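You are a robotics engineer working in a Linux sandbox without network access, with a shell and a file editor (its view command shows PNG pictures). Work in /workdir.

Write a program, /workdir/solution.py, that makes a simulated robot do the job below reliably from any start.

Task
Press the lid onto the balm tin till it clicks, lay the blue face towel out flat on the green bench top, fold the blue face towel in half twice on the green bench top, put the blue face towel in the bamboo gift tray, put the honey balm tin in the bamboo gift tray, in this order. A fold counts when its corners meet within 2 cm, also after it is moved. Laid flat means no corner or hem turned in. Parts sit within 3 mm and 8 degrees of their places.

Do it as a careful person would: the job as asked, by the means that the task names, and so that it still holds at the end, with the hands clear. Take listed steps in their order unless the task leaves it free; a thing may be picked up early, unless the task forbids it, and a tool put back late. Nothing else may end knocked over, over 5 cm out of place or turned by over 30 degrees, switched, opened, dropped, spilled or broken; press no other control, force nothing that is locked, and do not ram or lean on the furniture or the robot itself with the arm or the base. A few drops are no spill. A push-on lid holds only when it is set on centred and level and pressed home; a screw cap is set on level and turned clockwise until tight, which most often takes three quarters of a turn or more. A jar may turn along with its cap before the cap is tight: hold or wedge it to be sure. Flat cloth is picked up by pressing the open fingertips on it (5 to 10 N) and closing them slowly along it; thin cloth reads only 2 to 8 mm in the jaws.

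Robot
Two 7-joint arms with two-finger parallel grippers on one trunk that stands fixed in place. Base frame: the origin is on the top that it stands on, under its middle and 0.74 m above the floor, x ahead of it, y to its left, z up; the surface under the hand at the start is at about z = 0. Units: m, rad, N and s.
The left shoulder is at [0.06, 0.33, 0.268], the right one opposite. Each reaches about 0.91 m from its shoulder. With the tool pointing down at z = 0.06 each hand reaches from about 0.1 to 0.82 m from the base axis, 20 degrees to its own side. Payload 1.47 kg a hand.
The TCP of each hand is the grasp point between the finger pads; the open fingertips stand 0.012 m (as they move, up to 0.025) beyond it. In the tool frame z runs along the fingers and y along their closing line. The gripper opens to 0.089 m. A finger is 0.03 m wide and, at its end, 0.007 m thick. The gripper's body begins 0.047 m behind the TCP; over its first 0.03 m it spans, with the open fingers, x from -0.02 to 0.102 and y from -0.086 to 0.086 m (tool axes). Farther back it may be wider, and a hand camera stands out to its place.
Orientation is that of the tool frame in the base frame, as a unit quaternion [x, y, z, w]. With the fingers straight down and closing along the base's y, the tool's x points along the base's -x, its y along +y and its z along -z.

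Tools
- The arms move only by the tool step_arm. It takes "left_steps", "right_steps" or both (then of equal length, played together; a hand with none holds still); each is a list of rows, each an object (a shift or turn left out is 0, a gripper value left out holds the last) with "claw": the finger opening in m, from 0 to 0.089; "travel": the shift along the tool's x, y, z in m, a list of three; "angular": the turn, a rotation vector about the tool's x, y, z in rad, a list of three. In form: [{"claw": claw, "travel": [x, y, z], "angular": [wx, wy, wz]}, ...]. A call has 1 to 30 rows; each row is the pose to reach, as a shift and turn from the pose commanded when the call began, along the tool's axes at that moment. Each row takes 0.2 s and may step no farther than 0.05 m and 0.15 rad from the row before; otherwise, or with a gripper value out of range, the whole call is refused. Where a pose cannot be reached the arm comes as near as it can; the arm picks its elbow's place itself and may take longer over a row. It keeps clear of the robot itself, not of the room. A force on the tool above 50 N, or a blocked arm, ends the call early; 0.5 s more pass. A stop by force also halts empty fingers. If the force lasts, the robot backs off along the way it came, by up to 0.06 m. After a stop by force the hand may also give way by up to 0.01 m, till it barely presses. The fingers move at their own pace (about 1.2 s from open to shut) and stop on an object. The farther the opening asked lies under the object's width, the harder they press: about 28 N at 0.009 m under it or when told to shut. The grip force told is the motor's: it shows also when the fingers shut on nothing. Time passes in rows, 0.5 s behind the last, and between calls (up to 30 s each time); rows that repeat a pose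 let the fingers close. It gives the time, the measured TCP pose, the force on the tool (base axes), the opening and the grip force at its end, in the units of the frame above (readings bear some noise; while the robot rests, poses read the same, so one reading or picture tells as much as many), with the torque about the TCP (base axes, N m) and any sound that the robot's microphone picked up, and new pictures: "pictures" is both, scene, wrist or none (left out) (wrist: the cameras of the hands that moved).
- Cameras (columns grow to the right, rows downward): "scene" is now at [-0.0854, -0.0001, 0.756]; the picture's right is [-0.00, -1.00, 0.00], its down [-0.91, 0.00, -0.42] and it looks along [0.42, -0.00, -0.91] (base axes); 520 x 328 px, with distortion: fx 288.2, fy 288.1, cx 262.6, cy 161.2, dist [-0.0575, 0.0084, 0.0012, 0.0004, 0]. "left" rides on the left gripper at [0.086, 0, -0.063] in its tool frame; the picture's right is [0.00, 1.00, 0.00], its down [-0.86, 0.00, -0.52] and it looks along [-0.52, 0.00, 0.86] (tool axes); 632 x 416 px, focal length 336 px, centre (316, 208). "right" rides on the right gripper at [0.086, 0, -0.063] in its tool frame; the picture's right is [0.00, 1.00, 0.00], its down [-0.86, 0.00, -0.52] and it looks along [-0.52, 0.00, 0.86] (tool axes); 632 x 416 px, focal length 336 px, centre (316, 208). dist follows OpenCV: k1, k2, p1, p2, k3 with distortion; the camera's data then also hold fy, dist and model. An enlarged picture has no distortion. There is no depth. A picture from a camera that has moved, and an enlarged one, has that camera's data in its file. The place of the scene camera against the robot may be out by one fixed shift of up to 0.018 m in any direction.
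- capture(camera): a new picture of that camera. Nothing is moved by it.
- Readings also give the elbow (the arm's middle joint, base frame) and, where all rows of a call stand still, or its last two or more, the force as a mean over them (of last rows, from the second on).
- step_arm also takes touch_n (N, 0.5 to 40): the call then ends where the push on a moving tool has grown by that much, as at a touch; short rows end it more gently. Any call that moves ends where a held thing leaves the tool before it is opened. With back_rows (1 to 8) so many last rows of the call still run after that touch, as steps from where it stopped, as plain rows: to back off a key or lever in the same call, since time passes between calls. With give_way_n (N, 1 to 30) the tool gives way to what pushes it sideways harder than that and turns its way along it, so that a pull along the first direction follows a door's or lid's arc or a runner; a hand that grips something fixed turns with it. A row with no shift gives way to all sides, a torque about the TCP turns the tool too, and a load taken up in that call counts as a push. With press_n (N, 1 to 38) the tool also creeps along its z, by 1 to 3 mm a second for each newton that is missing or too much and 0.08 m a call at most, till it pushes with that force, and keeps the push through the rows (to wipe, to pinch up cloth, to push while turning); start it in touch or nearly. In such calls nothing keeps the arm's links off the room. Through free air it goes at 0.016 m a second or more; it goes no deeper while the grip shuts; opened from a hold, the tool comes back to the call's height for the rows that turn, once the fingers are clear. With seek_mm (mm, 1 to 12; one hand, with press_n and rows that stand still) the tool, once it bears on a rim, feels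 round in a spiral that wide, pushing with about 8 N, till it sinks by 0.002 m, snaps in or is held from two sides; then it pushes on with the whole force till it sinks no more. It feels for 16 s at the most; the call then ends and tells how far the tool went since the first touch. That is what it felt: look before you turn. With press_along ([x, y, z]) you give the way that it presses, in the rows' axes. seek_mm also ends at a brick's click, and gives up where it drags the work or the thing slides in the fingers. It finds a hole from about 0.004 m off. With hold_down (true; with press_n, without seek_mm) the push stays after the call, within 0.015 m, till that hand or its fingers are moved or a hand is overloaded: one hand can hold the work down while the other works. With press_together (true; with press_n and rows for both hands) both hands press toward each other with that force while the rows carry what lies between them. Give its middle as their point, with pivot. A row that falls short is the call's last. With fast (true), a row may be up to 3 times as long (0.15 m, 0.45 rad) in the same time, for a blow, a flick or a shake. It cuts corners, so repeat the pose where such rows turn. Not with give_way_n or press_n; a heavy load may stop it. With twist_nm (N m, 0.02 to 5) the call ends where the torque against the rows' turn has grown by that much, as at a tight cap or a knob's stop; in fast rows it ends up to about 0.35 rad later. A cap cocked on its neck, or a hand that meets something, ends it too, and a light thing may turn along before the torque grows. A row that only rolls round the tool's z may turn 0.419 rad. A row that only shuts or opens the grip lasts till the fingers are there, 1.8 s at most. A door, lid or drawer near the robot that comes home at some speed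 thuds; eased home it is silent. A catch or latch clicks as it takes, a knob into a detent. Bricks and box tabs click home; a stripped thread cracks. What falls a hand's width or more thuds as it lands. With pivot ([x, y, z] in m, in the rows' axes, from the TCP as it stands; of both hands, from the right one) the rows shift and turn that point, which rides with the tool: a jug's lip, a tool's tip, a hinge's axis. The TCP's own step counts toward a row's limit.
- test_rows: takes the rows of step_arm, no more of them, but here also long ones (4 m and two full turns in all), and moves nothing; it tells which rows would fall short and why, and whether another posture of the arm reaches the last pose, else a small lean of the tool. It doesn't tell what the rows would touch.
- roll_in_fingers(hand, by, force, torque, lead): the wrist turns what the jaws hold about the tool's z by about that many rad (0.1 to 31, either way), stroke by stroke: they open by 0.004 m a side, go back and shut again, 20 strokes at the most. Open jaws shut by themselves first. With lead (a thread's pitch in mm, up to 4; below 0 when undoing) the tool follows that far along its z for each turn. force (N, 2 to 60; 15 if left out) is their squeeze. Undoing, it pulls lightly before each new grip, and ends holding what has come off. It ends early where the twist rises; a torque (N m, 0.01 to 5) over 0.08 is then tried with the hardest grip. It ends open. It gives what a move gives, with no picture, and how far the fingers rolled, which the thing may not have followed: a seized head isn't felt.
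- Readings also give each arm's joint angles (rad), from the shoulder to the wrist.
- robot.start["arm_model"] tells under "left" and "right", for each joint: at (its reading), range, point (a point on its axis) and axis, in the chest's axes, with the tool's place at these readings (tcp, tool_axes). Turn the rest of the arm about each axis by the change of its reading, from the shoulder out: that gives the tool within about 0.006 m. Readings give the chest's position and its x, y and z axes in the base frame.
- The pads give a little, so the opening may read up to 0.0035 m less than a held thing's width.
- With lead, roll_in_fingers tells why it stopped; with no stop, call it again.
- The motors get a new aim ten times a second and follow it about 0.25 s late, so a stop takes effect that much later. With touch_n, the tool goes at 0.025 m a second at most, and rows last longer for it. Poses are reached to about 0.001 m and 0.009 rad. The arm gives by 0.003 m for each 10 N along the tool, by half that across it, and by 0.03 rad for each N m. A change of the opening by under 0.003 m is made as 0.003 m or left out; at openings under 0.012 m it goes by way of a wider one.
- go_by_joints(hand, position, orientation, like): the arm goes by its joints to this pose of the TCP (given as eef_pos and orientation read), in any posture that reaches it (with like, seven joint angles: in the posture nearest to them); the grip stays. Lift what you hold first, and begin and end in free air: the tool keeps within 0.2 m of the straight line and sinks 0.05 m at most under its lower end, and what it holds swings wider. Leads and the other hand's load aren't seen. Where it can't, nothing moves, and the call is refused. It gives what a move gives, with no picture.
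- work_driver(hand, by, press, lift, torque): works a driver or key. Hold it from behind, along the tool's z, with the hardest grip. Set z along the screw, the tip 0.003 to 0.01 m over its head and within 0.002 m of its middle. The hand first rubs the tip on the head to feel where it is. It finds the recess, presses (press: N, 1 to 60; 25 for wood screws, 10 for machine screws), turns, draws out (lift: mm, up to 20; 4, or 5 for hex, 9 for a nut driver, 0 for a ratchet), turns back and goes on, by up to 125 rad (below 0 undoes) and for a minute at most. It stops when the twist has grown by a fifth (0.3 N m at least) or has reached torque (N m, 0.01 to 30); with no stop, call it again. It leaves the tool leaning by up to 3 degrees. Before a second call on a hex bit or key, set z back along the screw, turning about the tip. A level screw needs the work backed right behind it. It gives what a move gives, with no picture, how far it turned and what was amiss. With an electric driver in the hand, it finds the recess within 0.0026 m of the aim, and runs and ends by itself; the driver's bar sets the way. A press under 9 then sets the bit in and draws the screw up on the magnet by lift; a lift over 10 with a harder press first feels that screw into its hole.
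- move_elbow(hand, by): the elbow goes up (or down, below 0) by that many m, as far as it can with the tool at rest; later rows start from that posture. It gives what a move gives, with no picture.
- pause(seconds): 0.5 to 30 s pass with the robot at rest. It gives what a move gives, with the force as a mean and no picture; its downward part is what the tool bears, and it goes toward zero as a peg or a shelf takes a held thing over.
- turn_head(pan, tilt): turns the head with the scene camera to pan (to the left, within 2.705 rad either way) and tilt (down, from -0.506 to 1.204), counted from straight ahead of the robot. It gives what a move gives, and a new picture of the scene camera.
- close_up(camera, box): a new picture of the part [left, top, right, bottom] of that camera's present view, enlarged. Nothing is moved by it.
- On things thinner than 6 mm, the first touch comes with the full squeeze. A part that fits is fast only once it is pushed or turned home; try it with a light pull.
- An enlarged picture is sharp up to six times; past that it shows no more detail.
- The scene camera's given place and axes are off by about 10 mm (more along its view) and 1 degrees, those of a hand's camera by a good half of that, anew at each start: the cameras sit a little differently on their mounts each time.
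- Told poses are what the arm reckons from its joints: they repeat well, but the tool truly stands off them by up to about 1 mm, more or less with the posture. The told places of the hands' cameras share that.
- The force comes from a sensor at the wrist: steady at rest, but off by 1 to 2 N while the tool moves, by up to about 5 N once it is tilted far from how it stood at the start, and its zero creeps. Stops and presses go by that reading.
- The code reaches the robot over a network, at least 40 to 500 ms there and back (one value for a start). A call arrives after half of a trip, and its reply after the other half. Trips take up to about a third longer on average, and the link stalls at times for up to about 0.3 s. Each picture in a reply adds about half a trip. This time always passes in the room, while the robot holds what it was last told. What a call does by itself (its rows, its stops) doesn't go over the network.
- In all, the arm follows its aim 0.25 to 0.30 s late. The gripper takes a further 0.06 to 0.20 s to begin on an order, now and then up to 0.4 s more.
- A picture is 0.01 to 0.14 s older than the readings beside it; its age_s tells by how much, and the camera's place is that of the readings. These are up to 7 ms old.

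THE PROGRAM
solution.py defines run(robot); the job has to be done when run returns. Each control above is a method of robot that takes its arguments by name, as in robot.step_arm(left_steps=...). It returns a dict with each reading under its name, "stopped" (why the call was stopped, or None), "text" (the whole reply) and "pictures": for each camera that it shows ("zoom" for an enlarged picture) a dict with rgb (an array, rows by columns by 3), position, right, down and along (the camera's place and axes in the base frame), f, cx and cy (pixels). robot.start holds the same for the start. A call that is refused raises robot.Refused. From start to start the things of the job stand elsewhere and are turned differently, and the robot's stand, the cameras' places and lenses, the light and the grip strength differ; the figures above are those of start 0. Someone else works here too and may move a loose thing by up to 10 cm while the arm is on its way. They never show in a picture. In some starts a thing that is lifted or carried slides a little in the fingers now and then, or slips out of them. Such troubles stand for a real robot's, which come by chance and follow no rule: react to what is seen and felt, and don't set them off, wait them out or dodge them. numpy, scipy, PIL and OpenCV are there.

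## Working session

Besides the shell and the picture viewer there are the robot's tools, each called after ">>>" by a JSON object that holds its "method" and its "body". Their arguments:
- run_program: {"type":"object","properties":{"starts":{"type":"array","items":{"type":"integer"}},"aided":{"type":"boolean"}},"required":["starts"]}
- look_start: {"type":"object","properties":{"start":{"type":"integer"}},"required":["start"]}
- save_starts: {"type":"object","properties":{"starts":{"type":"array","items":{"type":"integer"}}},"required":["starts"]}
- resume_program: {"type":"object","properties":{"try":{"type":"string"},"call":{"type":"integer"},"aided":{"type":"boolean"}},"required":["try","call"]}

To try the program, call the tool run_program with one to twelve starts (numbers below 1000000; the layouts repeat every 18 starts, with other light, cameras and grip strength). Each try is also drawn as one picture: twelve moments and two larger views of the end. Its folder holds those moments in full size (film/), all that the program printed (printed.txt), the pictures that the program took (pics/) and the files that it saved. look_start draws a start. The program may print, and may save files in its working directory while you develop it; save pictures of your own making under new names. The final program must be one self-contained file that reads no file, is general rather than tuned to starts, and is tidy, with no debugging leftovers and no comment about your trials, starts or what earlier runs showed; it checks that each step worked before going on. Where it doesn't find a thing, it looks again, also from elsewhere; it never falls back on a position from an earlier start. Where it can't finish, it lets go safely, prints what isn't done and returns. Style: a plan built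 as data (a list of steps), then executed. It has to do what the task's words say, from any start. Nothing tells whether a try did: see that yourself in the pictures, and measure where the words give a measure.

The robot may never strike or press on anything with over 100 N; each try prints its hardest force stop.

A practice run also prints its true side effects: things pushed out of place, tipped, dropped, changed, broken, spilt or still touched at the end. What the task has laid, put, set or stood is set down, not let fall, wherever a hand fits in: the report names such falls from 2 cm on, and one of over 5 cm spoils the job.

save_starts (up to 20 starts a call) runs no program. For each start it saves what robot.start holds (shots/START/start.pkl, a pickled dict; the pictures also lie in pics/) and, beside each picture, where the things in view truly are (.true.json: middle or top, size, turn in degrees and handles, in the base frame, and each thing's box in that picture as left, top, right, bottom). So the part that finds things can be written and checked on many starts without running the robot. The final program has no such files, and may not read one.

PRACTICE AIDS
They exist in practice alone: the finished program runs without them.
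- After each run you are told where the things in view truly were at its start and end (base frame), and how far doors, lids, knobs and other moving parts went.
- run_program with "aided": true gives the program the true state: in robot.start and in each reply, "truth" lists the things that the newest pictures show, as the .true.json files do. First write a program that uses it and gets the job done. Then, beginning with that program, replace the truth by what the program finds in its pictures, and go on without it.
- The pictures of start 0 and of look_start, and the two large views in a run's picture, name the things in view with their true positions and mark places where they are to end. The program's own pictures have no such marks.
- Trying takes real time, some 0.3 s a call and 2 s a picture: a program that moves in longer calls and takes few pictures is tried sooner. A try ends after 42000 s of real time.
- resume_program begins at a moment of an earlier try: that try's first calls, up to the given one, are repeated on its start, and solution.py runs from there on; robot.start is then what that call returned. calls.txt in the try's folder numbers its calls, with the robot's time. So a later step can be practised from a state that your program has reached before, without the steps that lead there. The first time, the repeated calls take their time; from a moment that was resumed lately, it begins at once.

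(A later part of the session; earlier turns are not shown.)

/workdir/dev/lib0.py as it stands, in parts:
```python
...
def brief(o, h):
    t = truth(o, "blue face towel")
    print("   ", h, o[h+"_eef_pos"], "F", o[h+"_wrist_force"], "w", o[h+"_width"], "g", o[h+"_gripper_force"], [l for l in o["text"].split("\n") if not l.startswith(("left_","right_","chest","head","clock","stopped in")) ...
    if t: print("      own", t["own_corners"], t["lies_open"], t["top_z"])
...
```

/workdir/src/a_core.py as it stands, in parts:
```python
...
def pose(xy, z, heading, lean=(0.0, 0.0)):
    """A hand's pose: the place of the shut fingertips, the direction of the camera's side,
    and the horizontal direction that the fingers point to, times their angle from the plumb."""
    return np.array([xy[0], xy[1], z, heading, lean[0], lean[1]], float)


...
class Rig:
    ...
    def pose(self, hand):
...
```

View /workdir/runs/039_start39/film.png

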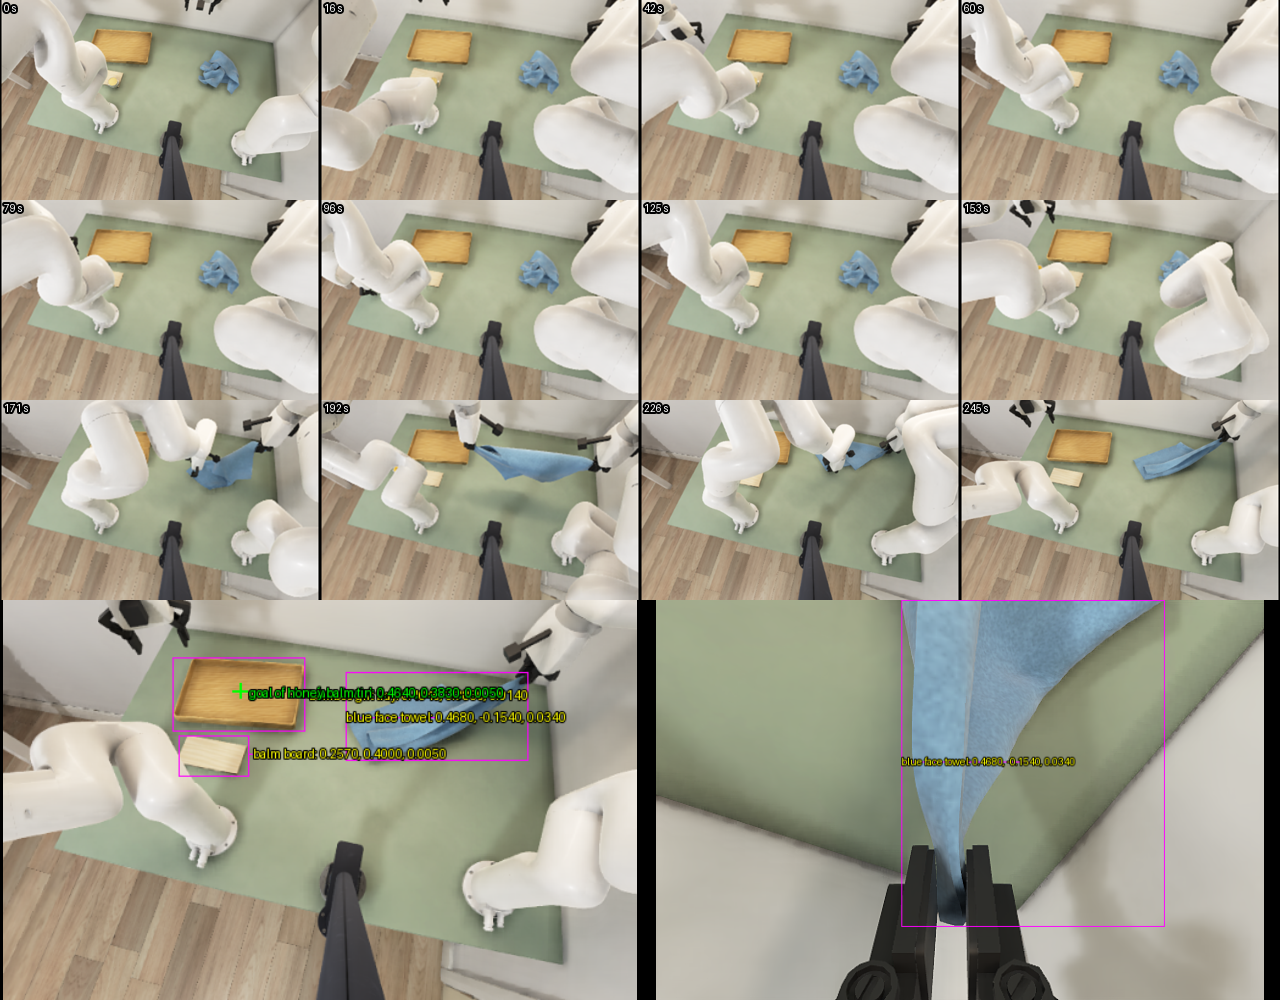

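```bash
cd /workdir && cat > dev/brief.sh <<'EOF'
#!/bin/bash
# brief.sh run [from-pattern] : the log without the routine lines
f=$1/log.txt; [ -f $f ] || f=$1/printed.txt
awk -v p="${2:-lay the towel out flat}" '$0~p{f=1} f' $f | sed "s/'hardest press of base, trunk or arm so far: [0-9]* N'//; s/the commanded pose.*\[/[/; s/out of reach, approached as far as the arm can: row [0-9]*//" | grep -v "step_arm  \[\]\|^   OWN sight\|^   grips\|as much as was asked; \[\]\|real=[0-9]*  |" | cut -c1-${W:-210}
EOF
chmod +x dev/brief.sh; for s in 40 44; do echo "=== $s"; dev/brief.sh runs/039_start$s | grep -v "OWN releasing\|fell short" | head -$((s==40?12:34)); done; for s in 36 41 45 42; do echo == $s; grep -n "forearm\|other arm\|limit at\|trouble" runs/039_start$s/printed.txt | cut -c1-230; done
```

```text
=== 40
lay the towel out flat
   sight right [ 0.516 -0.275] -> [ 0.503 -0.274] [ 123. -135.]
[69] t=145.5 real=163 pinched | r [ 0.471 -0.268  0.004 -0.102  0.004  0.004] F[0.8, 1.7, 6.7] w=0.0164 g=23.3
   OWN pinched [[0.382, -0.124, 0.012], [0.464, -0.175, 0.003], [0.46, -0.233, 0.003], [0.239, -0.287, 0.004]] open 0.24 top 0.053 max h 251 3d 251
  trouble: the towel's corner is not where it showed
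   [76] step_arm  ['right hand  (row 1: the arm would meet the other arm; short by 0.009 m and 0.0 rad)']
   [77] step_arm  ['right hand  (row 6: the arm would meet the other arm; short by 0.003 m and 0.0 rad)']
  trouble: step_arm was refused: row 1 steps farther than a row can; nothing moved
   [78] step_arm  ['left hand  (row 1: the arm would meet the other arm; short by 0.034 m and 0.0 rad)']
lay the towel out flat
   [79] step_arm  ['left hand  (row 1: the arm would meet the other arm; short by 0.035 m and 0.0 rad)']
   [80] step_arm  ['right hand  (row 1: the arm would meet the other arm; short by 0.029 m and 0.0 rad)']
=== 44
lay the towel out flat
   sight right [ 0.426 -0.313] -> [ 0.43  -0.335] [ 125. -161.]
[84] t=160.6 real=179 pinched | r [ 0.398 -0.326  0.005 -0.318 -0.003 -0.006] F[-0.5, -2.2, 7.0] w=0.0125 g=21.6
   OWN pinched [[0.265, -0.211, 0.003], [0.36, -0.232, 0.003], [0.366, -0.271, 0.011], [0.186, -0.381, 0.011]] open 0.24 top 0.06 max h 229 3d 229
  trouble: go_by_joints was refused: it found no way there; nothing moved
   [93] go_by_joints  []
[96] t=194.1 real=315 lies_in 1 False quad [ 0.198 -0.261  0.454 -0.317  0.448 -0.401  0.178 -0.401] sides [0.262 0.084 0.269 0.142] stray 0.0302 spread 0.241
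   OWN lies1 [[0.261, -0.342, 0.003], [0.339, -0.343, 0.002], [0.442, -0.336, 0.009], [0.204, -0.301, 0.003]] open 0.23 top 0.057 max h 241 3d 241
lay the towel out flat
   sight right [ 0.447 -0.418] -> [ 0.442 -0.417] [ 77. 163.]
[103] t=210.9 real=363 pinched | r [ 0.425 -0.388  0.003 -1.043 -0.005 -0.002] F[-1.3, -0.7, 5.0] w=0.0112 g=21.1
   OWN pinched [[0.262, -0.343, 0.003], [0.345, -0.341, 0.002], [0.432, -0.35, 0.006], [0.194, -0.313, 0.005]] open 0.22 top 0.056 max h 241 3d 241
   [108] step_arm  ['left hand  (row 7: the arm would meet the other arm; short by 0.003 m and 0.017 rad)']
[115] t=243.5 real=487 lies_in 1 False quad [ 0.234 -0.271  0.417 -0.304  0.449 -0.393  0.159 -0.399] sides [0.186 0.095 0.289 0.148] stray 0.0169 spread 0.208
   OWN lies1 [[0.27, -0.314, 0.002], [0.26, -0.391, 0.026], [0.41, -0.358, 0.003], [0.236, -0.369, 0.026]] open 0.2 top 0.063 max h 174 3d 176
lay the towel out flat
   sight right [ 0.181 -0.403] -> [ 0.182 -0.408] [21. 95.]
[122] t=257.9 real=539 pinched | r [ 0.208 -0.37   0.022 -2.126 -0.216 -0.362] F[1.1, -1.3, 8.0] w=0.0144 g=21.7
   OWN pinched [[0.258, -0.312, 0.003], [0.232, -0.385, 0.011], [0.4, -0.355, 0.003], [0.212, -0.363, 0.011]] open 0.18 top 0.076 max h 188 3d 188
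  trouble: the towel's trailing tip is not in sight
[133] t=287.9 real=673 lies_in 1 False quad [ 0.301 -0.296  0.425 -0.219  0.436 -0.453  0.325 -0.428] sides [0.147 0.234 0.114 0.134] stray 0.0391 spread 0.173
   OWN lies1 [[0.317, -0.427, 0.003], [0.398, -0.358, 0.012], [0.345, -0.278, 0.004], [0.381, -0.382, 0.022]] open 0.17 top 0.096 max h 152 3d 152
lay the towel out flat
   sight right [ 0.393 -0.467] -> [ 0.392 -0.467] [ 53. 118.]
[140] t=301.8 real=715 pinched | r [ 0.395 -0.432  0.006 -1.647 -0.003  0.003] F[-1.8, -0.2, 7.4] w=0.0109 g=21.3
   OWN pinched [[0.343, -0.434, 0.008], [0.404, -0.355, 0.015], [0.345, -0.278, 0.004], [0.39, -0.39, 0.02]] open 0.17 top 0.091 max h 156 3d 156
  trouble: the towel's trailing tip is not in sight
[151] t=332.5 real=851 lies_in 1 False quad [ 0.269 -0.239  0.535 -0.362  0.315 -0.426  0.167 -0.416] sides [0.293 0.228 0.148 0.205] stray 0.0896 spread 0.263
   OWN lies1 [[0.358, -0.413, 0.003], [0.291, -0.34, 0.007], [0.24, -0.292, 0.013], [0.394, -0.363, 0.028]] open 0.26 top 0.071 max h 170 3d 170
lay the towel out flat
   sight right [ 0.247 -0.268] -> [ 0.246 -0.248] [-103.   -1.]
   [154] go_by_joints  []
[159] t=348.3 real=884 pinched | r [ 0.269 -0.275  0.004 -0.92   0.001 -0.007] F[-0.6, -0.4, 8.1] w=0.0077 g=19.7
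   OWN pinched [[0.358, -0.413, 0.003], [0.305, -0.337, 0.006], [0.266, -0.276, 0.012], [0.392, -0.363, 0.029]] open 0.22 top 0.069 max h 165 3d 165
== 36
27:  trouble: the towel's corner is not where it showed
28:   [72] step_arm  ['right hand out of reach, approached as far as the arm can: row 1 (row 1: the arm would meet the other arm; short by 0.024 m and 0.0 rad)']
29:  trouble: the right hand fell short
30:  trouble: the left hand fell short
39:   [93] step_arm  ['left hand out of reach, approached as far as the arm can: row 11 (row 11: the arm would meet the other arm; short by 0.006 m and 0.017 rad)']
40:  trouble: the left hand fell short
41:   [94] step_arm  ['right hand out of reach, approached as far as the arm can: row 1 (row 1: the arm would meet the other arm; short by 0.026 m and 0.0 rad)']
42:  trouble: the right hand fell short
== 41
65:   [120] step_arm stopped in row 14 (right hand): the arm was blocked (forearm on something outside); the commanded pose is now the measur ['the right forearm leant on something, up to 18 N']
66:  trouble: stopped in row 14 (right hand): the arm was blocked (forearm on something outside); the commanded pose is now the measured one
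67:   [121] step_arm  ['the right forearm leant on something, up to 24 N']
68:   [122] step_arm  ['the right forearm leant on something, up to 20 N']
69:   [123] step_arm  ['the right forearm leant on something, up to 13 N']
82:  trouble: go_by_joints was refused: it found no way there; nothing moved
== 45
28:   [75] step_arm stopped in row 19 (right hand): the force on the tool passed its limit at 61 N (the readings are from after the stop); t ['left hand out of reach, approached as far as the arm can: row 18 (row 18: the arm would
29:  trouble: stopped in row 19 (right hand): the force on the tool passed its limit at 61 N (the readings are from after the stop); the commanded pose is now the measured one
30:   [76] step_arm  ['right hand out of reach, approached as far as the arm can: row 2 (row 2: the arm would meet the other arm; short by 0.022 m and 0.0 rad)']
31:  trouble: the right hand fell short
32:   [77] step_arm  ['right hand out of reach, approached as far as the arm can: row 1 (row 1: the arm would meet the other arm; short by 0.005 m and 0.0 rad)']
33:  trouble: step_arm was refused: row 1 steps farther than a row can; nothing moved
34:  trouble: the left hand fell short
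42:   [92] step_arm  ['left hand out of reach, approached as far as the arm can: row 17 (row 17: the arm would meet the other arm; short by 0.006 m and 0.052 rad)']
43:  trouble: the left hand fell short
44:   [93] step_arm  ['right hand out of reach, approached as far as the arm can: row 1 (row 1: the arm would meet the other arm; short by 0.026 m and 0.0 rad)']
45:  trouble: the right hand fell short
46:   [94] step_arm  ['right hand out of reach, approached as far as the arm can: row 4 (row 4: the arm would meet the other arm; short by 0.007 m and 0.0 rad)']
47:  trouble: step_arm was refused: row 1 steps farther than a row can; nothing moved
141:  trouble: stopped in row 4 (right hand): the held thing left the tool; the commanded pose is now the measured one
== 42
56:   [113] step_arm stopped in row 21 (right hand): the force on the tool passed its limit at 63 N (the readings are from after the stop); t []
57:  trouble: stopped in row 21 (right hand): the force on the tool passed its limit at 63 N (the readings are from after the stop); the commanded pose is now the measured one
63:   [118] step_arm stopped in row 21 (right hand): the force on the tool passed its limit at 61 N (the readings are from after the stop); t []
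64:  trouble: stopped in row 21 (right hand): the force on the tool passed its limit at 61 N (the readings are from after the stop); the commanded pose is now the measured one
```

```bash
cd /workdir && wc -l src/*.py dev/* && cat src/a_core.py
```

```text
  282 src/a_core.py
  196 src/b_sight.py
   95 src/c_cloth.py
  119 src/d_work.py
  203 src/e_tin.py
  312 src/f_towel.py
   65 src/z_plan.py
    4 dev/brief.sh
    4 dev/build.sh
   17 dev/corners.py
   34 dev/data.py
   24 dev/exp_head.py
   44 dev/hooks.py
   20 dev/kin.py
   64 dev/lib0.py
  216 dev/lib1.py
   38 dev/log.py
    1 dev/queue.txt
   20 dev/t1.py
   11 dev/t_colour.py
   27 dev/t_fing.py
   13 dev/t_mask.py
   19 dev/t_sight.py
   16 dev/tile.py
 1844 total
"""Close the balm tin, flatten and fold the face towel, and pack both into the gift tray."""
from collections import Counter, namedtuple
from itertools import combinations

import cv2
import numpy as np
from scipy.ndimage import gaussian_filter1d, minimum_filter1d
from scipy.optimize import least_squares
from scipy.spatial.transform import Rotation

SIDE = {"left": 1.0, "right": -1.0}
BASE = {"left": np.array([0.06, 0.33]), "right": np.array([0.06, -0.33])}
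OPEN = 0.089            # widest opening of a gripper
TIP = 0.0245            # nearly shut fingertips beyond the TCP
WRIST = 0.271           # wrist behind those fingertips
SHOULDER_Z = 0.268


class Trouble(Exception):
    """A step did not go as it should."""


# ---------------------------------------------------------------- geometry

def unit(v):
    return np.asarray(v, float) / np.linalg.norm(v)


def way(a):
    return np.array([np.cos(a), np.sin(a)])


def angle(v):
    return float(np.arctan2(v[1], v[0]))


def wrap(a):
    return (a + np.pi) % (2 * np.pi) - np.pi


def across(v):
    return np.array([-v[1], v[0]])


def gap(a, b):
    return float(np.linalg.norm(np.subtract(a[:2], b[:2])))


def pose(xy, z, heading, lean=(0.0, 0.0)):
    """A hand's pose: the place of the shut fingertips, the direction of the camera's side,
    and the horizontal direction that the fingers point to, times their angle from the plumb."""
    return np.array([xy[0], xy[1], z, heading, lean[0], lean[1]], float)


def axes(p):
    c, s = way(p[3])
    return Rotation.from_rotvec([p[5], -p[4], 0]).as_matrix() @ np.array([[c, s, 0], [s, -c, 0], [0, 0, -1.0]])


def tcp(p):
    return p[:3] - TIP * axes(p)[:, 2]


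def raised(p, z):
    return np.r_[p[:2], z, p[3:]]


def backed(p, by):
    return np.r_[p[:3] - by * axes(p)[:, 2], p[3:]]


def shortening(width):
    """How far the fingertips draw back as the jaws open."""
    return TIP + 0.030 - np.sqrt(0.055 ** 2 - (width / 2 - 0.009) ** 2)


def azimuth(hand, xy):
    return angle(np.asarray(xy)[:2] - BASE[hand])


def nearest_heading(hand, xy, heading, prefer=None):
    """The same closing line, turned by half turns into the wrist's range."""
    outward = azimuth(hand, xy)
    options = [a for a in heading + np.pi * np.arange(-3, 4) if abs(a - outward) <= 2.55]
    return min(options, key=lambda a: abs(a - (outward if prefer is None else prefer)))


def overreach(hand, p):
    """How far the wrist would be too near to its shoulder or too far from it."""
    wrist = backed(p, WRIST)
    out, up = gap(wrist, BASE[hand]), wrist[2] - SHOULDER_Z
    return max(0.0, np.interp(up, [0.06, 0.19], [0.205, 0.13]) - out, np.hypot(out - 0.076, up) - 0.62)


def in_reach(hand, p, along=None):
    """The pose with the least added lean, radial or along a given line, that the arm reaches."""
    along = way(azimuth(hand, p)) if along is None else along
    options = [p + np.r_[0, 0, 0, 0, along * a] for a in sorted(np.arange(-0.6, 0.61, 0.025), key=abs)]
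    return min(options, key=lambda o: round(overreach(hand, o), 3))


# ---------------------------------------------------------------- arms

class Arm:
    """One arm's kinematics, to foresee where its elbow goes."""

    def __init__(self, start, hand):
        model, chest = start["arm_model"][hand], np.array(start["chest position"])
        self.hand = hand
        self.at, self.range = np.array(model["at"]), np.array(model["range"])
        self.points, self.tcp = np.array(model["point"]) + chest, np.array(model["tcp"]) + chest
        self.axes = np.array([unit(a) for a in model["axis"]])
        self.tool = np.array(model["tool_axes"]).T
        self.skews = [np.cross(np.eye(3), a) for a in self.axes]

    def chain(self, q):
        turn, shift, points, lines = np.eye(3), np.zeros(3), np.empty((7, 3)), np.empty((7, 3))
        for i, (k, point, a) in enumerate(zip(self.skews, self.points, q - self.at)):
            points[i], lines[i] = turn @ point + shift, turn @ self.axes[i]
            turn = turn @ (np.eye(3) + np.sin(a) * k + (1 - np.cos(a)) * k @ k)
            shift = points[i] - turn @ point
        return turn @ self.tcp + shift, turn @ self.tool, points, lines

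    def follow(self, q, p, rounds):
        """The joint angles after the least motion towards a pose, and the error left."""
        goal, frame = tcp(p), axes(p)
        for _ in range(rounds):
            place, tool, points, lines = self.chain(q)
            error = np.r_[goal - place, cv2.Rodrigues(frame @ tool.T)[0].ravel()]
            if np.abs(error).max() < 2e-4:
                break
            jacobian = np.vstack([np.cross(lines, place - points).T, lines.T])
            step = jacobian.T @ np.linalg.solve(jacobian @ jacobian.T + 1e-4 * np.eye(6), error)
            q = q + step * min(1, 0.4 / np.abs(step).max())
        return q, np.abs(error).max()

    def posture(self, p, swivel):
        """Joint angles for a pose with the elbow swung inward by about so much."""
        outward, sign = azimuth(self.hand, p), -SIDE[self.hand]
        seed = [sign * outward - swivel, -0.3, swivel, 2.2, 0.3 * swivel, 1.2, sign * (outward - p[3])]
        return self.follow(np.array(seed), p, 25)

    def strain(self, q, walls):
        """How badly a posture crowds the walls or the joints' limits."""
        _, _, points, lines = self.chain(q)
        out = SIDE[self.hand] * lines[3]
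        forearm = points[4] + 0.2 * SIDE[self.hand] * lines[4]
        balls = np.array([points[3] + 0.085 * out, points[3] - 0.02 * out, forearm + 0.07 * out,
                          points[4] + 0.03 * lines[5], points[4] - 0.03 * lines[5]])
        room = min(walls[0] - balls[:, 0].max(), balls[:, 1].min() - walls[1]) - 0.05
        play = np.minimum(q - self.range[:, 0], self.range[:, 1] - q) / [0.3, 0.3, 0.3, 0.06, 0.3, 0.3, 0.5]
        return 4 * max(0.0, 1 - room / 0.05) ** 2 + (np.maximum(0, 1 - play) ** 2).sum()

    def worst_strain(self, q, rows, walls):
        worst = 0.0
        for p in rows:
            q, error = self.follow(q, p, 4)
            worst = max(worst, self.strain(q, walls) + (error > 0.004) * (3 + 50 * error))
        return worst


def rows_along(starts, paths, step):
    """Even rows through the hands' waypoints, as many for one hand as for the other."""
    rows, last = {hand: [] for hand in paths}, dict(starts)
    for goals in zip(*paths.values()):
        moves = {hand: goal - last[hand] for hand, goal in zip(paths, goals)}
        count = max(1, *(int(np.ceil(max((np.linalg.norm(m[:3]) + TIP * np.linalg.norm(m[4:])) / step,
                                         np.linalg.norm(m[3:]) / 0.135))) for m in moves.values()))
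        for hand, move in moves.items():
            rows[hand] += [last[hand] + move * (i + 1) / count for i in range(count)]
            last[hand] = last[hand] + move
    return rows


class Rig:
    """The robot, moved by poses in the base frame."""

    def __init__(self, robot):
        self.robot, self.state = robot, robot.start
        self.arms = {hand: Arm(robot.start, hand) for hand in SIDE}
        self.walls = np.array([0.58, -0.48])    # x ahead and y to the right: taken as near until they are seen
        self.clicked = False

    def call(self, name, **arguments):
        try:
            reply = getattr(self.robot, name)(**arguments)
        except self.robot.Refused as refusal:
            raise Trouble(f"{name} was refused: {refusal}") from refusal
        if "left_eef_pos" in reply:
            self.state = reply
        self.clicked |= any(sound in str(reply.get("heard")) for sound in ("snap", "click"))
        return reply

    def width(self, hand):
        return self.state[hand + "_width"]

    def force(self, hand):
        return np.array(self.state[hand + "_wrist_force"])

    def frame(self, hand):
        return np.array(self.state[hand + "_eef_pos"]), Rotation.from_quat(self.state[hand + "_orientation"]).as_matrix()

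    def pose(self, hand):
        place, tool = self.frame(hand)
        slant = np.hypot(*tool[:2, 2])
        lean = tool[:2, 2] / max(slant, 1e-9) * np.arctan2(slant, -tool[2, 2])
        heading = angle(Rotation.from_rotvec([-lean[1], lean[0], 0]).apply(tool[:, 0]))
        q = self.state[hand + "_joint angles"]
        wound = -SIDE[hand] * (q[0] + q[2] - q[6])
        tip = place + TIP * tool[:, 2]
        return pose(tip, tip[2], wound + wrap(heading - wound), lean)

    def ease_posture(self, hand, rows):
        """Swings the elbow beforehand if the rows would take it near a wall or a limit."""
        arm, here, q = self.arms[hand], self.pose(hand), np.array(self.state[hand + "_joint angles"])
        strain = arm.worst_strain(q, rows, self.walls)
        if strain < 0.3 or here[2] < 0.06:
            return
        postures = [p for p, error in (arm.posture(here, s) for s in np.arange(-0.8, 1.7, 0.3)) if error < 0.002]
        costs = [arm.worst_strain(p, [here] + rows, self.walls) + 0.03 * np.abs(p - q).max() for p in postures]
        if costs and min(costs) < strain - 0.2:
            self.call("go_by_joints", hand=hand, position=tcp(here).tolist(), like=postures[np.argmin(costs)].tolist(),
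                      orientation=Rotation.from_matrix(axes(here)).as_quat().tolist())

    def move(self, paths, step=0.045, claw=None, rest=0, ahead=None, **options):
        """Leads the hands through their waypoints; `ahead` holds those that are to follow later.
        Tells whether a touch ended the move."""
        paths = {hand: np.atleast_2d(path) for hand, path in paths.items()}
        rows = rows_along({hand: self.pose(hand) for hand in paths}, paths, step)
        for hand in paths:
            later = rows_along({hand: rows[hand][-1]}, {hand: (ahead or {}).get(hand, [])}, 0.045)[hand]
            self.ease_posture(hand, rows[hand] + later)
            rows[hand] += rows[hand][-1:] * rest
        claws = claw if isinstance(claw, dict) else dict.fromkeys(paths, claw)
        for first in range(0, len(next(iter(rows.values()))), 30):
            steps = {}
            for hand in paths:
                place, tool = self.frame(hand)
                grip = {} if claws[hand] is None else {"claw": claws[hand]}
                steps[hand + "_steps"] = [dict(grip, travel=(tool.T @ (tcp(p) - place)).tolist(),
                                               angular=Rotation.from_matrix(tool.T @ axes(p)).as_rotvec().tolist())
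                                          for p in rows[hand][first:first + 30]]
            stopped = self.call("step_arm", **steps, **options)["stopped"]
            if stopped and "as much as was asked" in stopped:
                return True
            if stopped:
                raise Trouble(stopped)
        for hand, path in paths.items():
            if np.linalg.norm(self.pose(hand)[:3] - path[-1][:3]) > 0.02:
                raise Trouble(f"the {hand} hand fell short")
        return False

    def arc(self, hand, goal, height):
        """Waypoints up, round the arm's base and down to a pose."""
        here = self.pose(hand)
        top = max(height, min(here[2], goal[2]))
        first, last = raised(here, max(top, here[2])), raised(goal, max(top, goal[2]))
        points = []
        for t in np.linspace(0, 1, 7):
            p = first + t * (last - first)
            bow = (1 - t) * min(gap(first, BASE[hand]), 0.28) + t * min(gap(last, BASE[hand]), 0.28)
            p[:2] = BASE[hand] + max(gap(p, BASE[hand]), bow) * way(azimuth(hand, p))
            points.append(in_reach(hand, p))
        return points + [goal]

    def travel(self, goals, height=0.12, **options):
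        """Takes the hands to their poses through free air."""
        self.move({hand: self.arc(hand, goal, height) for hand, goal in goals.items()}, **options)

    def set_claw(self, hands, *widths, **options):
        return self.call("step_arm", **{hand + "_steps": [{"claw": w} for w in widths] for hand in hands}, **options)

    def set_free(self):
        """Lowers the hands till what they hold bears on something, opens them and lifts them clear."""
        holding = [hand for hand in SIDE if 0.0015 < self.width(hand) < 0.06 and self.state[hand + "_gripper_force"] > 2]
        for hand in holding:
            self.move({hand: in_reach(hand, raised(self.pose(hand), 0.0))}, step=0.005, touch_n=2)
            self.set_claw([hand], self.width(hand) + 0.02)
        for hand in SIDE:
            if self.pose(hand)[2] < 0.1:
                self.move({hand: in_reach(hand, raised(self.pose(hand), 0.12))})
        self.set_claw(SIDE, OPEN)
```

```bash
cd /workdir && cat src/b_sight.py src/c_cloth.py
```

```text
# ---------------------------------------------------------------- sight

CELL = 0.003                                # the bench is mapped in cells of this size
GRID = np.stack(np.meshgrid(np.arange(-0.12, 0.9, CELL), np.arange(-1.0, 0.85, CELL), indexing="ij"), -1)
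FINGERTIPS = np.array([[-0.0492, 0.0225, 0.101], [0.0492, 0.0225, 0.101]])  # open, in a true hand camera's axes
TRAY_RIM, TRAY_FLOOR, TRAY_INSIDE = 0.028, 0.005, np.array([0.2, 0.326])
YELLOW_RADIUS = {"lid": 0.0215, "tin": 0.0235}      # of the lid's label and of the balm


def cell(xy):
    index = np.round((np.asarray(xy)[..., :2] - GRID[0, 0]) / CELL).astype(int)
    return index[..., 0].clip(0, GRID.shape[0] - 1), index[..., 1].clip(0, GRID.shape[1] - 1)


def opened(mask, size):
    return cv2.morphologyEx(mask.astype(np.uint8), cv2.MORPH_OPEN, np.ones((size, size))) > 0


def grown(mask, size):
    return cv2.dilate(mask.astype(np.uint8), np.ones((size, size))) > 0


def outlines(mask):
    """The outlines of a mask's patches, the largest first."""
    found, nesting = cv2.findContours(mask.astype(np.uint8), cv2.RETR_CCOMP, cv2.CHAIN_APPROX_NONE)
    return sorted((c[:, 0] for i, c in enumerate(found) if nesting[0, i, 3] < 0), key=cv2.contourArea, reverse=True)


def finger_mask(rgb):
    """The black fingers, which enter a hand camera's picture from below."""
    soft = cv2.GaussianBlur(rgb.astype(np.float32), (0, 0), 0.7)
    grey = soft.mean(2)
    dark, light = np.percentile(grey[-40:], 6), np.median(grey[:len(grey) * 3 // 4])
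    colour = cv2.GaussianBlur(soft - grey[..., None], (0, 0), 1.0)
    tinge = np.linalg.norm(colour - np.median(colour[-40:][grey[-40:] < dark + 8], axis=0), axis=2)
    _, labels = cv2.connectedComponents(opened(grey + tinge < dark + 0.4 * (light - dark), 5).astype(np.uint8))
    return np.isin(labels, labels[-1]) & (labels > 0)


def find_fingertips(picture):
    """Where a hand camera sees its open fingertips, from the picture's centre and over the focal length."""
    rows, columns = np.nonzero(opened(finger_mask(picture["rgb"]), 9))
    seen = []
    for half in (columns < picture["cx"], columns >= picture["cx"]):
        if half.sum() < 2000:
            return None
        end = half & (rows < rows[half].min() + 4)
        if np.ptp(columns[end]) > 36:
            return None
        seen.append([columns[end].mean() - picture["cx"], rows[end].mean() - 1.5 - picture["cy"]])
    seen = np.array(seen) / picture["f"]
    (left, right), slant = seen[:, 0], seen[0, 1] - seen[1, 1]
    return seen if abs(slant) < 0.025 and 0.65 < right - left < 1.45 and abs(left + right) < 0.4 else None


def mount_error(fingertips):
    """The likeliest shift and turn of a hand camera on its mount."""
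    def misfit(error):
        points = Rotation.from_rotvec(-error[3:]).apply(FINGERTIPS - error[:3])
        return np.r_[(points[:, :2] / points[:, 2:] - fingertips).ravel() / 0.0015,
                     error / [0.004, 0.004, 0.008, 0.006, 0.006, 0.006]]

    return least_squares(misfit, np.zeros(6)).x


def commonest(colours, guess):
    for _ in range(6):
        near = colours[np.linalg.norm(colours - guess, axis=1) < 0.07]
        guess = near.mean(0) if len(near) > 200 else guess
    return guess


class View:
    """A hand camera's picture with its corrected place, and its colours as against the bench's."""

    def __init__(self, picture, mount, tint):
        told = np.array([picture["right"], picture["down"], picture["along"]]).T
        self.place = picture["position"] + told @ mount[:3]
        self.axes = told @ Rotation.from_rotvec(mount[3:]).as_matrix()
        self.focal, self.centre = picture["f"], np.array([picture["cx"], picture["cy"]])
        logs = np.log(cv2.GaussianBlur(picture["rgb"].astype(np.float32), (0, 0), 1.0) + 6)
        self.light, chroma = logs.mean(2), logs[..., [0, 2]] - logs[..., 1:2]
        self.known = ~grown(finger_mask(picture["rgb"]), 7)
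        if tint is None:
            near = np.stack([self.from_above(chroma[..., i]) for i in (0, 1)], -1)[
                self.from_above(self.known) & (GRID[..., 0] < 0.55) & (np.abs(GRID[..., 1]) < 0.45)]
            tint = commonest(near, np.median(near, axis=0))
        self.tint = tint
        self.red, self.blue = np.moveaxis(chroma - tint, -1, 0).astype(np.float32)
        self.greenish = (np.hypot(self.red, self.blue) < 0.11) & self.known
        self.edges = np.hypot(*np.gradient(cv2.GaussianBlur(logs[..., 0], (0, 0), 1.0)))

    def bare(self):
        """The cells that show bare bench: wide stretches of its colour without an edge."""
        _, labels = cv2.connectedComponents(opened(self.greenish & (self.edges < 0.02), 3).astype(np.uint8), connectivity=4)
        labels = cv2.remap(labels.astype(np.float32), self.pixels(GRID, 0.0).clip(-9, 9999), None, cv2.INTER_NEAREST).astype(int)
        areas = np.bincount(labels.ravel()) * CELL ** 2
        return (labels > 0) & (areas[labels] > 0.017)

    def rays(self, pixels):
        return np.c_[(np.atleast_2d(pixels) - self.centre) / self.focal, np.ones(len(np.atleast_2d(pixels)))] @ self.axes.T

    def ground(self, pixels, z):
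        rays = self.rays(pixels)
        return self.place[:2] + rays[:, :2] * (z - self.place[2]) / rays[:, 2:]

    def pixels(self, xy, z):
        seen = (np.concatenate([xy, np.full(xy.shape[:-1] + (1,), z)], -1) - self.place) @ self.axes
        return (self.centre + self.focal * seen[..., :2] / np.maximum(seen[..., 2:], 1e-3)).astype(np.float32)

    def from_above(self, layer, z=0.0, points=GRID):
        """A layer of the picture sampled at an array of points on a level plane."""
        sample = cv2.remap(layer.astype(np.float32), self.pixels(points, z).clip(-9, 9999), None, cv2.INTER_LINEAR)
        return sample > 0.5 if layer.dtype == bool else sample

    def cut_off(self, outline):
        """Which points of an outline lie at the picture's border or at the fingers."""
        rim = grown(~np.pad(self.known, 1), 7)[1:-1, 1:-1]
        return rim[outline[:, 1], outline[:, 0]]


def find_walls(view):
    """Where the bench ends ahead and to the right."""
    votes = 2.0 * view.from_above(view.greenish) - view.from_above(view.known & (view.blue - view.red < 0.3))
    votes = votes * (GRID[..., 0] > 0.1) * (GRID[..., 1] < 0.0)
    within = np.cumsum(np.cumsum(votes, 0)[:, ::-1], 1)[:, ::-1]
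    corner = GRID[np.unravel_index(within.argmax(), within.shape)]
    return corner if corner[0] > 0.45 and corner[1] < -0.4 else None


class Tray:
    """The tray as one view shows it. Its own axes point away from the robot and to the left."""

    def __init__(self, view, outline):
        middle, size, turn = cv2.minAreaRect(view.ground(outline, TRAY_RIM).astype(np.float32))
        length = way(np.radians(turn) + (size[1] > size[0]) * np.pi / 2)
        self.middle, self.size, self.length = np.array(middle), np.sort(size), length * np.sign(length[1])
        self.axes = np.array([-across(self.length), self.length])
        self.whole = not view.cut_off(outline).any()
        self.right_edge = self.middle[1] - np.abs(self.axes[:, 1]) @ TRAY_INSIDE / 2

    def local(self, xy):
        return (np.asarray(xy)[..., :2] - self.middle) @ self.axes.T

    def at(self, ahead, left):
        return self.middle + np.array([ahead, left]) @ self.axes

    def holds(self, xy, margin):
        return bool((np.abs(self.local(xy)) < TRAY_INSIDE / 2 - margin).all())


def find_tray(view):
    for outline in outlines(opened((view.red - view.blue > 0.3) & (view.blue < -0.12) & view.known, 3))[:1]:
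        tray = Tray(view, outline)
        if tray.size[0] > 0.08:
            return tray
    return None


def fit_disc(view, outline, radius):
    """The middle in space of a round face of known radius, its slope and the outline's misfit."""
    rays = view.rays(outline)

    def misfit(disc):
        normal = np.r_[-disc[3:], 1]
        points = view.place + rays * ((disc[:3] - view.place) @ normal / (rays @ normal))[:, None]
        return np.r_[np.linalg.norm(points - disc[:3], axis=1) - radius, 0.008 * disc[3:]] / 0.0005

    fit = least_squares(misfit, np.r_[view.ground(outline, 0.02).mean(0), 0.02, 0, 0], loss="soft_l1")
    return fit.x[:3], fit.x[3:], 0.0005 * np.sqrt(np.mean(fit.fun ** 2))


def find_discs(view):
    """The yellow faces in view: the lid's label, which bears print, and the balm in the open tin."""
    found = {}
    for level in (-0.04, 0.0, 0.04, 0.08, 0.14, 0.22, 0.32, 0.45):
        for outline in outlines(opened((view.blue < -level) & view.known, 3)):
            extent = np.sort(cv2.minAreaRect(view.ground(outline, 0.02).astype(np.float32))[1])
            if not 0.025 < extent[0] <= extent[1] < 0.07 or len(outline) < 50 or view.cut_off(outline).mean() > 0.1:
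                continue
            hull = np.zeros(view.light.shape, np.uint8)
            cv2.fillConvexPoly(hull, cv2.convexHull(outline), 1)
            depth = cv2.distanceTransform(hull, cv2.DIST_L2, 3)
            face = depth > 0.35 * depth.max()
            strokes = cv2.morphologyEx(np.where(hull, view.light, view.light[face].min()).astype(np.float32),
                                       cv2.MORPH_BLACKHAT, np.ones((int(0.3 * depth.max()) * 2 + 1,) * 2))
            print_depth = np.percentile(strokes[face], 90)
            kind = "lid" if print_depth > 0.06 else "tin"
            rim = outlines(hull)[0]
            place, slope, error = fit_disc(view, rim, YELLOW_RADIUS[kind])
            doubt = abs(level + np.log(0.58 + 0.5 * np.exp(np.median(view.blue[face]))))   # 0: half way to the rim's colour
            if error < 0.001 and -0.005 < place[2] < 0.055 and doubt < found.get(kind, {"doubt": 1})["doubt"]:
                found[kind] = {"place": place, "slope": slope, "doubt": doubt}
    return found


# ---------------------------------------------------------------- the towel's shape

TOWEL_LENGTH, TOWEL_WIDTH = 0.41, 0.295


def blue_mask(view):
    return opened((view.blue - view.red > 0.24) & (view.red < -0.04) & view.known, 3)


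def fit_line(points):
    """A point and the direction of the line that most of the points keep to."""
    line = cv2.fitLine(np.asarray(points, np.float32), cv2.DIST_HUBER, 0.001, 1e-5, 1e-3).ravel().astype(float)
    return line[2:], line[:2]


def crossing(first, second):
    (a, u), (b, v) = first, second
    return a + u * ((b - a) @ across(v)) / (u @ across(v))


def distances(points, a, b):
    """From each point to the stretch between a and b."""
    share = np.clip((points - a) @ (b - a) / gap(a, b) ** 2, 0, 1)
    return np.linalg.norm(points - a - share[:, None] * (b - a), axis=1)


class Corner:
    """A point of the towel's outline, with the directions of the two edges that leave it."""

    def __init__(self, place, edges):
        self.place, self.edges = place, edges
        self.inward = unit(edges[0] + edges[1])
        self.opening = float(np.arccos(edges[0] @ edges[1]))


class Cloth:
    """The towel's outline on the bench as one view shows it, in points 2 mm apart."""

    def __init__(self, view, outline, z):
        self.view, self.z = view, z
        rough = gaussian_filter1d(view.ground(outline, z), 1.0, axis=0, mode="wrap")
        run = np.r_[0, np.cumsum(np.linalg.norm(np.diff(rough, axis=0), axis=1))]
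        marks = np.arange(0, run[-1], 0.002)
        self.points = np.stack([np.interp(marks, run, column) for column in rough.T], 1)
        self.seen = np.interp(marks, run, view.cut_off(outline)) == 0
        self.whole = bool(self.seen.all())
        moments = cv2.moments(self.points.astype(np.float32) * 1000)
        self.middle = np.array([moments["m10"], moments["m01"]]) / moments["m00"] / 1000
        self.spread = moments["m00"] / 1e6 / (TOWEL_LENGTH * TOWEL_WIDTH)

    def depth(self, xy):
        """How far a point lies inside the outline."""
        return cv2.pointPolygonTest(self.points.astype(np.float32) * 1000, tuple(1000.0 * xy), True) / 1000

    def corners(self, span=15):
        ahead, behind = (np.roll(self.points, shift, 0) - self.points for shift in (-span, span))
        openings = np.abs(wrap(np.arctan2(*ahead.T) - np.arctan2(*behind.T)))
        found = []
        for i in np.nonzero((openings == minimum_filter1d(openings, 2 * span + 1, mode="wrap")) & (openings < 2.3))[0]:
            sides = [(i + sign * np.arange(3, span + 8)) % len(self.points) for sign in (1, -1)]
            sides = [side[self.seen[side]] for side in sides]
            if not self.seen[i] or min(map(len, sides)) < 8 or self.depth(self.points[i] + (ahead[i] + behind[i]) / 3) < 0:
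                continue
            lines = [fit_line(self.points[side]) for side in sides]
            edges = [u * np.sign(u @ (a - self.points[i])) for a, u in lines]
            sharp = crossing(*lines) if abs(edges[0] @ edges[1]) < 0.9 else self.points[i]
            found.append(Corner(sharp if gap(sharp, self.points[i]) < 0.008 else self.points[i], edges))
        return found

    def quad(self):
        """The corners of the four-sided figure that fits best (near left, far left, far right, near right),
        and how far figure and outline stray from each other."""
        box = cv2.boxPoints(cv2.minAreaRect(self.points.astype(np.float32) * 1000)).astype(float) / 1000
        box = np.array(sorted(box, key=lambda p: -angle(p - box.mean(0))))
        owner = np.argmin([distances(self.points, a, b) for a, b in zip(box, np.roll(box, -1, 0))], axis=0)
        if np.bincount(owner, minlength=4).min() < 10:
            return box, np.inf
        lines = [fit_line(self.points[owner == side]) for side in range(4)]
        quad = np.array([crossing(lines[side - 1], lines[side]) for side in range(4)])
        stray = np.min([distances(self.points, a, b) for a, b in zip(quad, np.roll(quad, -1, 0))], axis=0).max()
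        return quad, max(stray, *(-self.depth(corner) for corner in quad))

    def edge_along(self, a, b):
        """How plainly an edge shows along the middle of the stretch from a to b."""
        band = np.linspace(a, b, 41)[12:29, None] + np.linspace(-0.03, 0.03, 61)[:, None] * across(unit(b - a))
        return float(np.percentile(self.view.from_above(self.view.edges, 0.01, band).max(1), 25))


def find_cloth(view, z=0.005):
    for outline in outlines(blue_mask(view))[:1]:
        if cv2.contourArea(outline) > 1500:
            return Cloth(view, outline, z)
    return None
```

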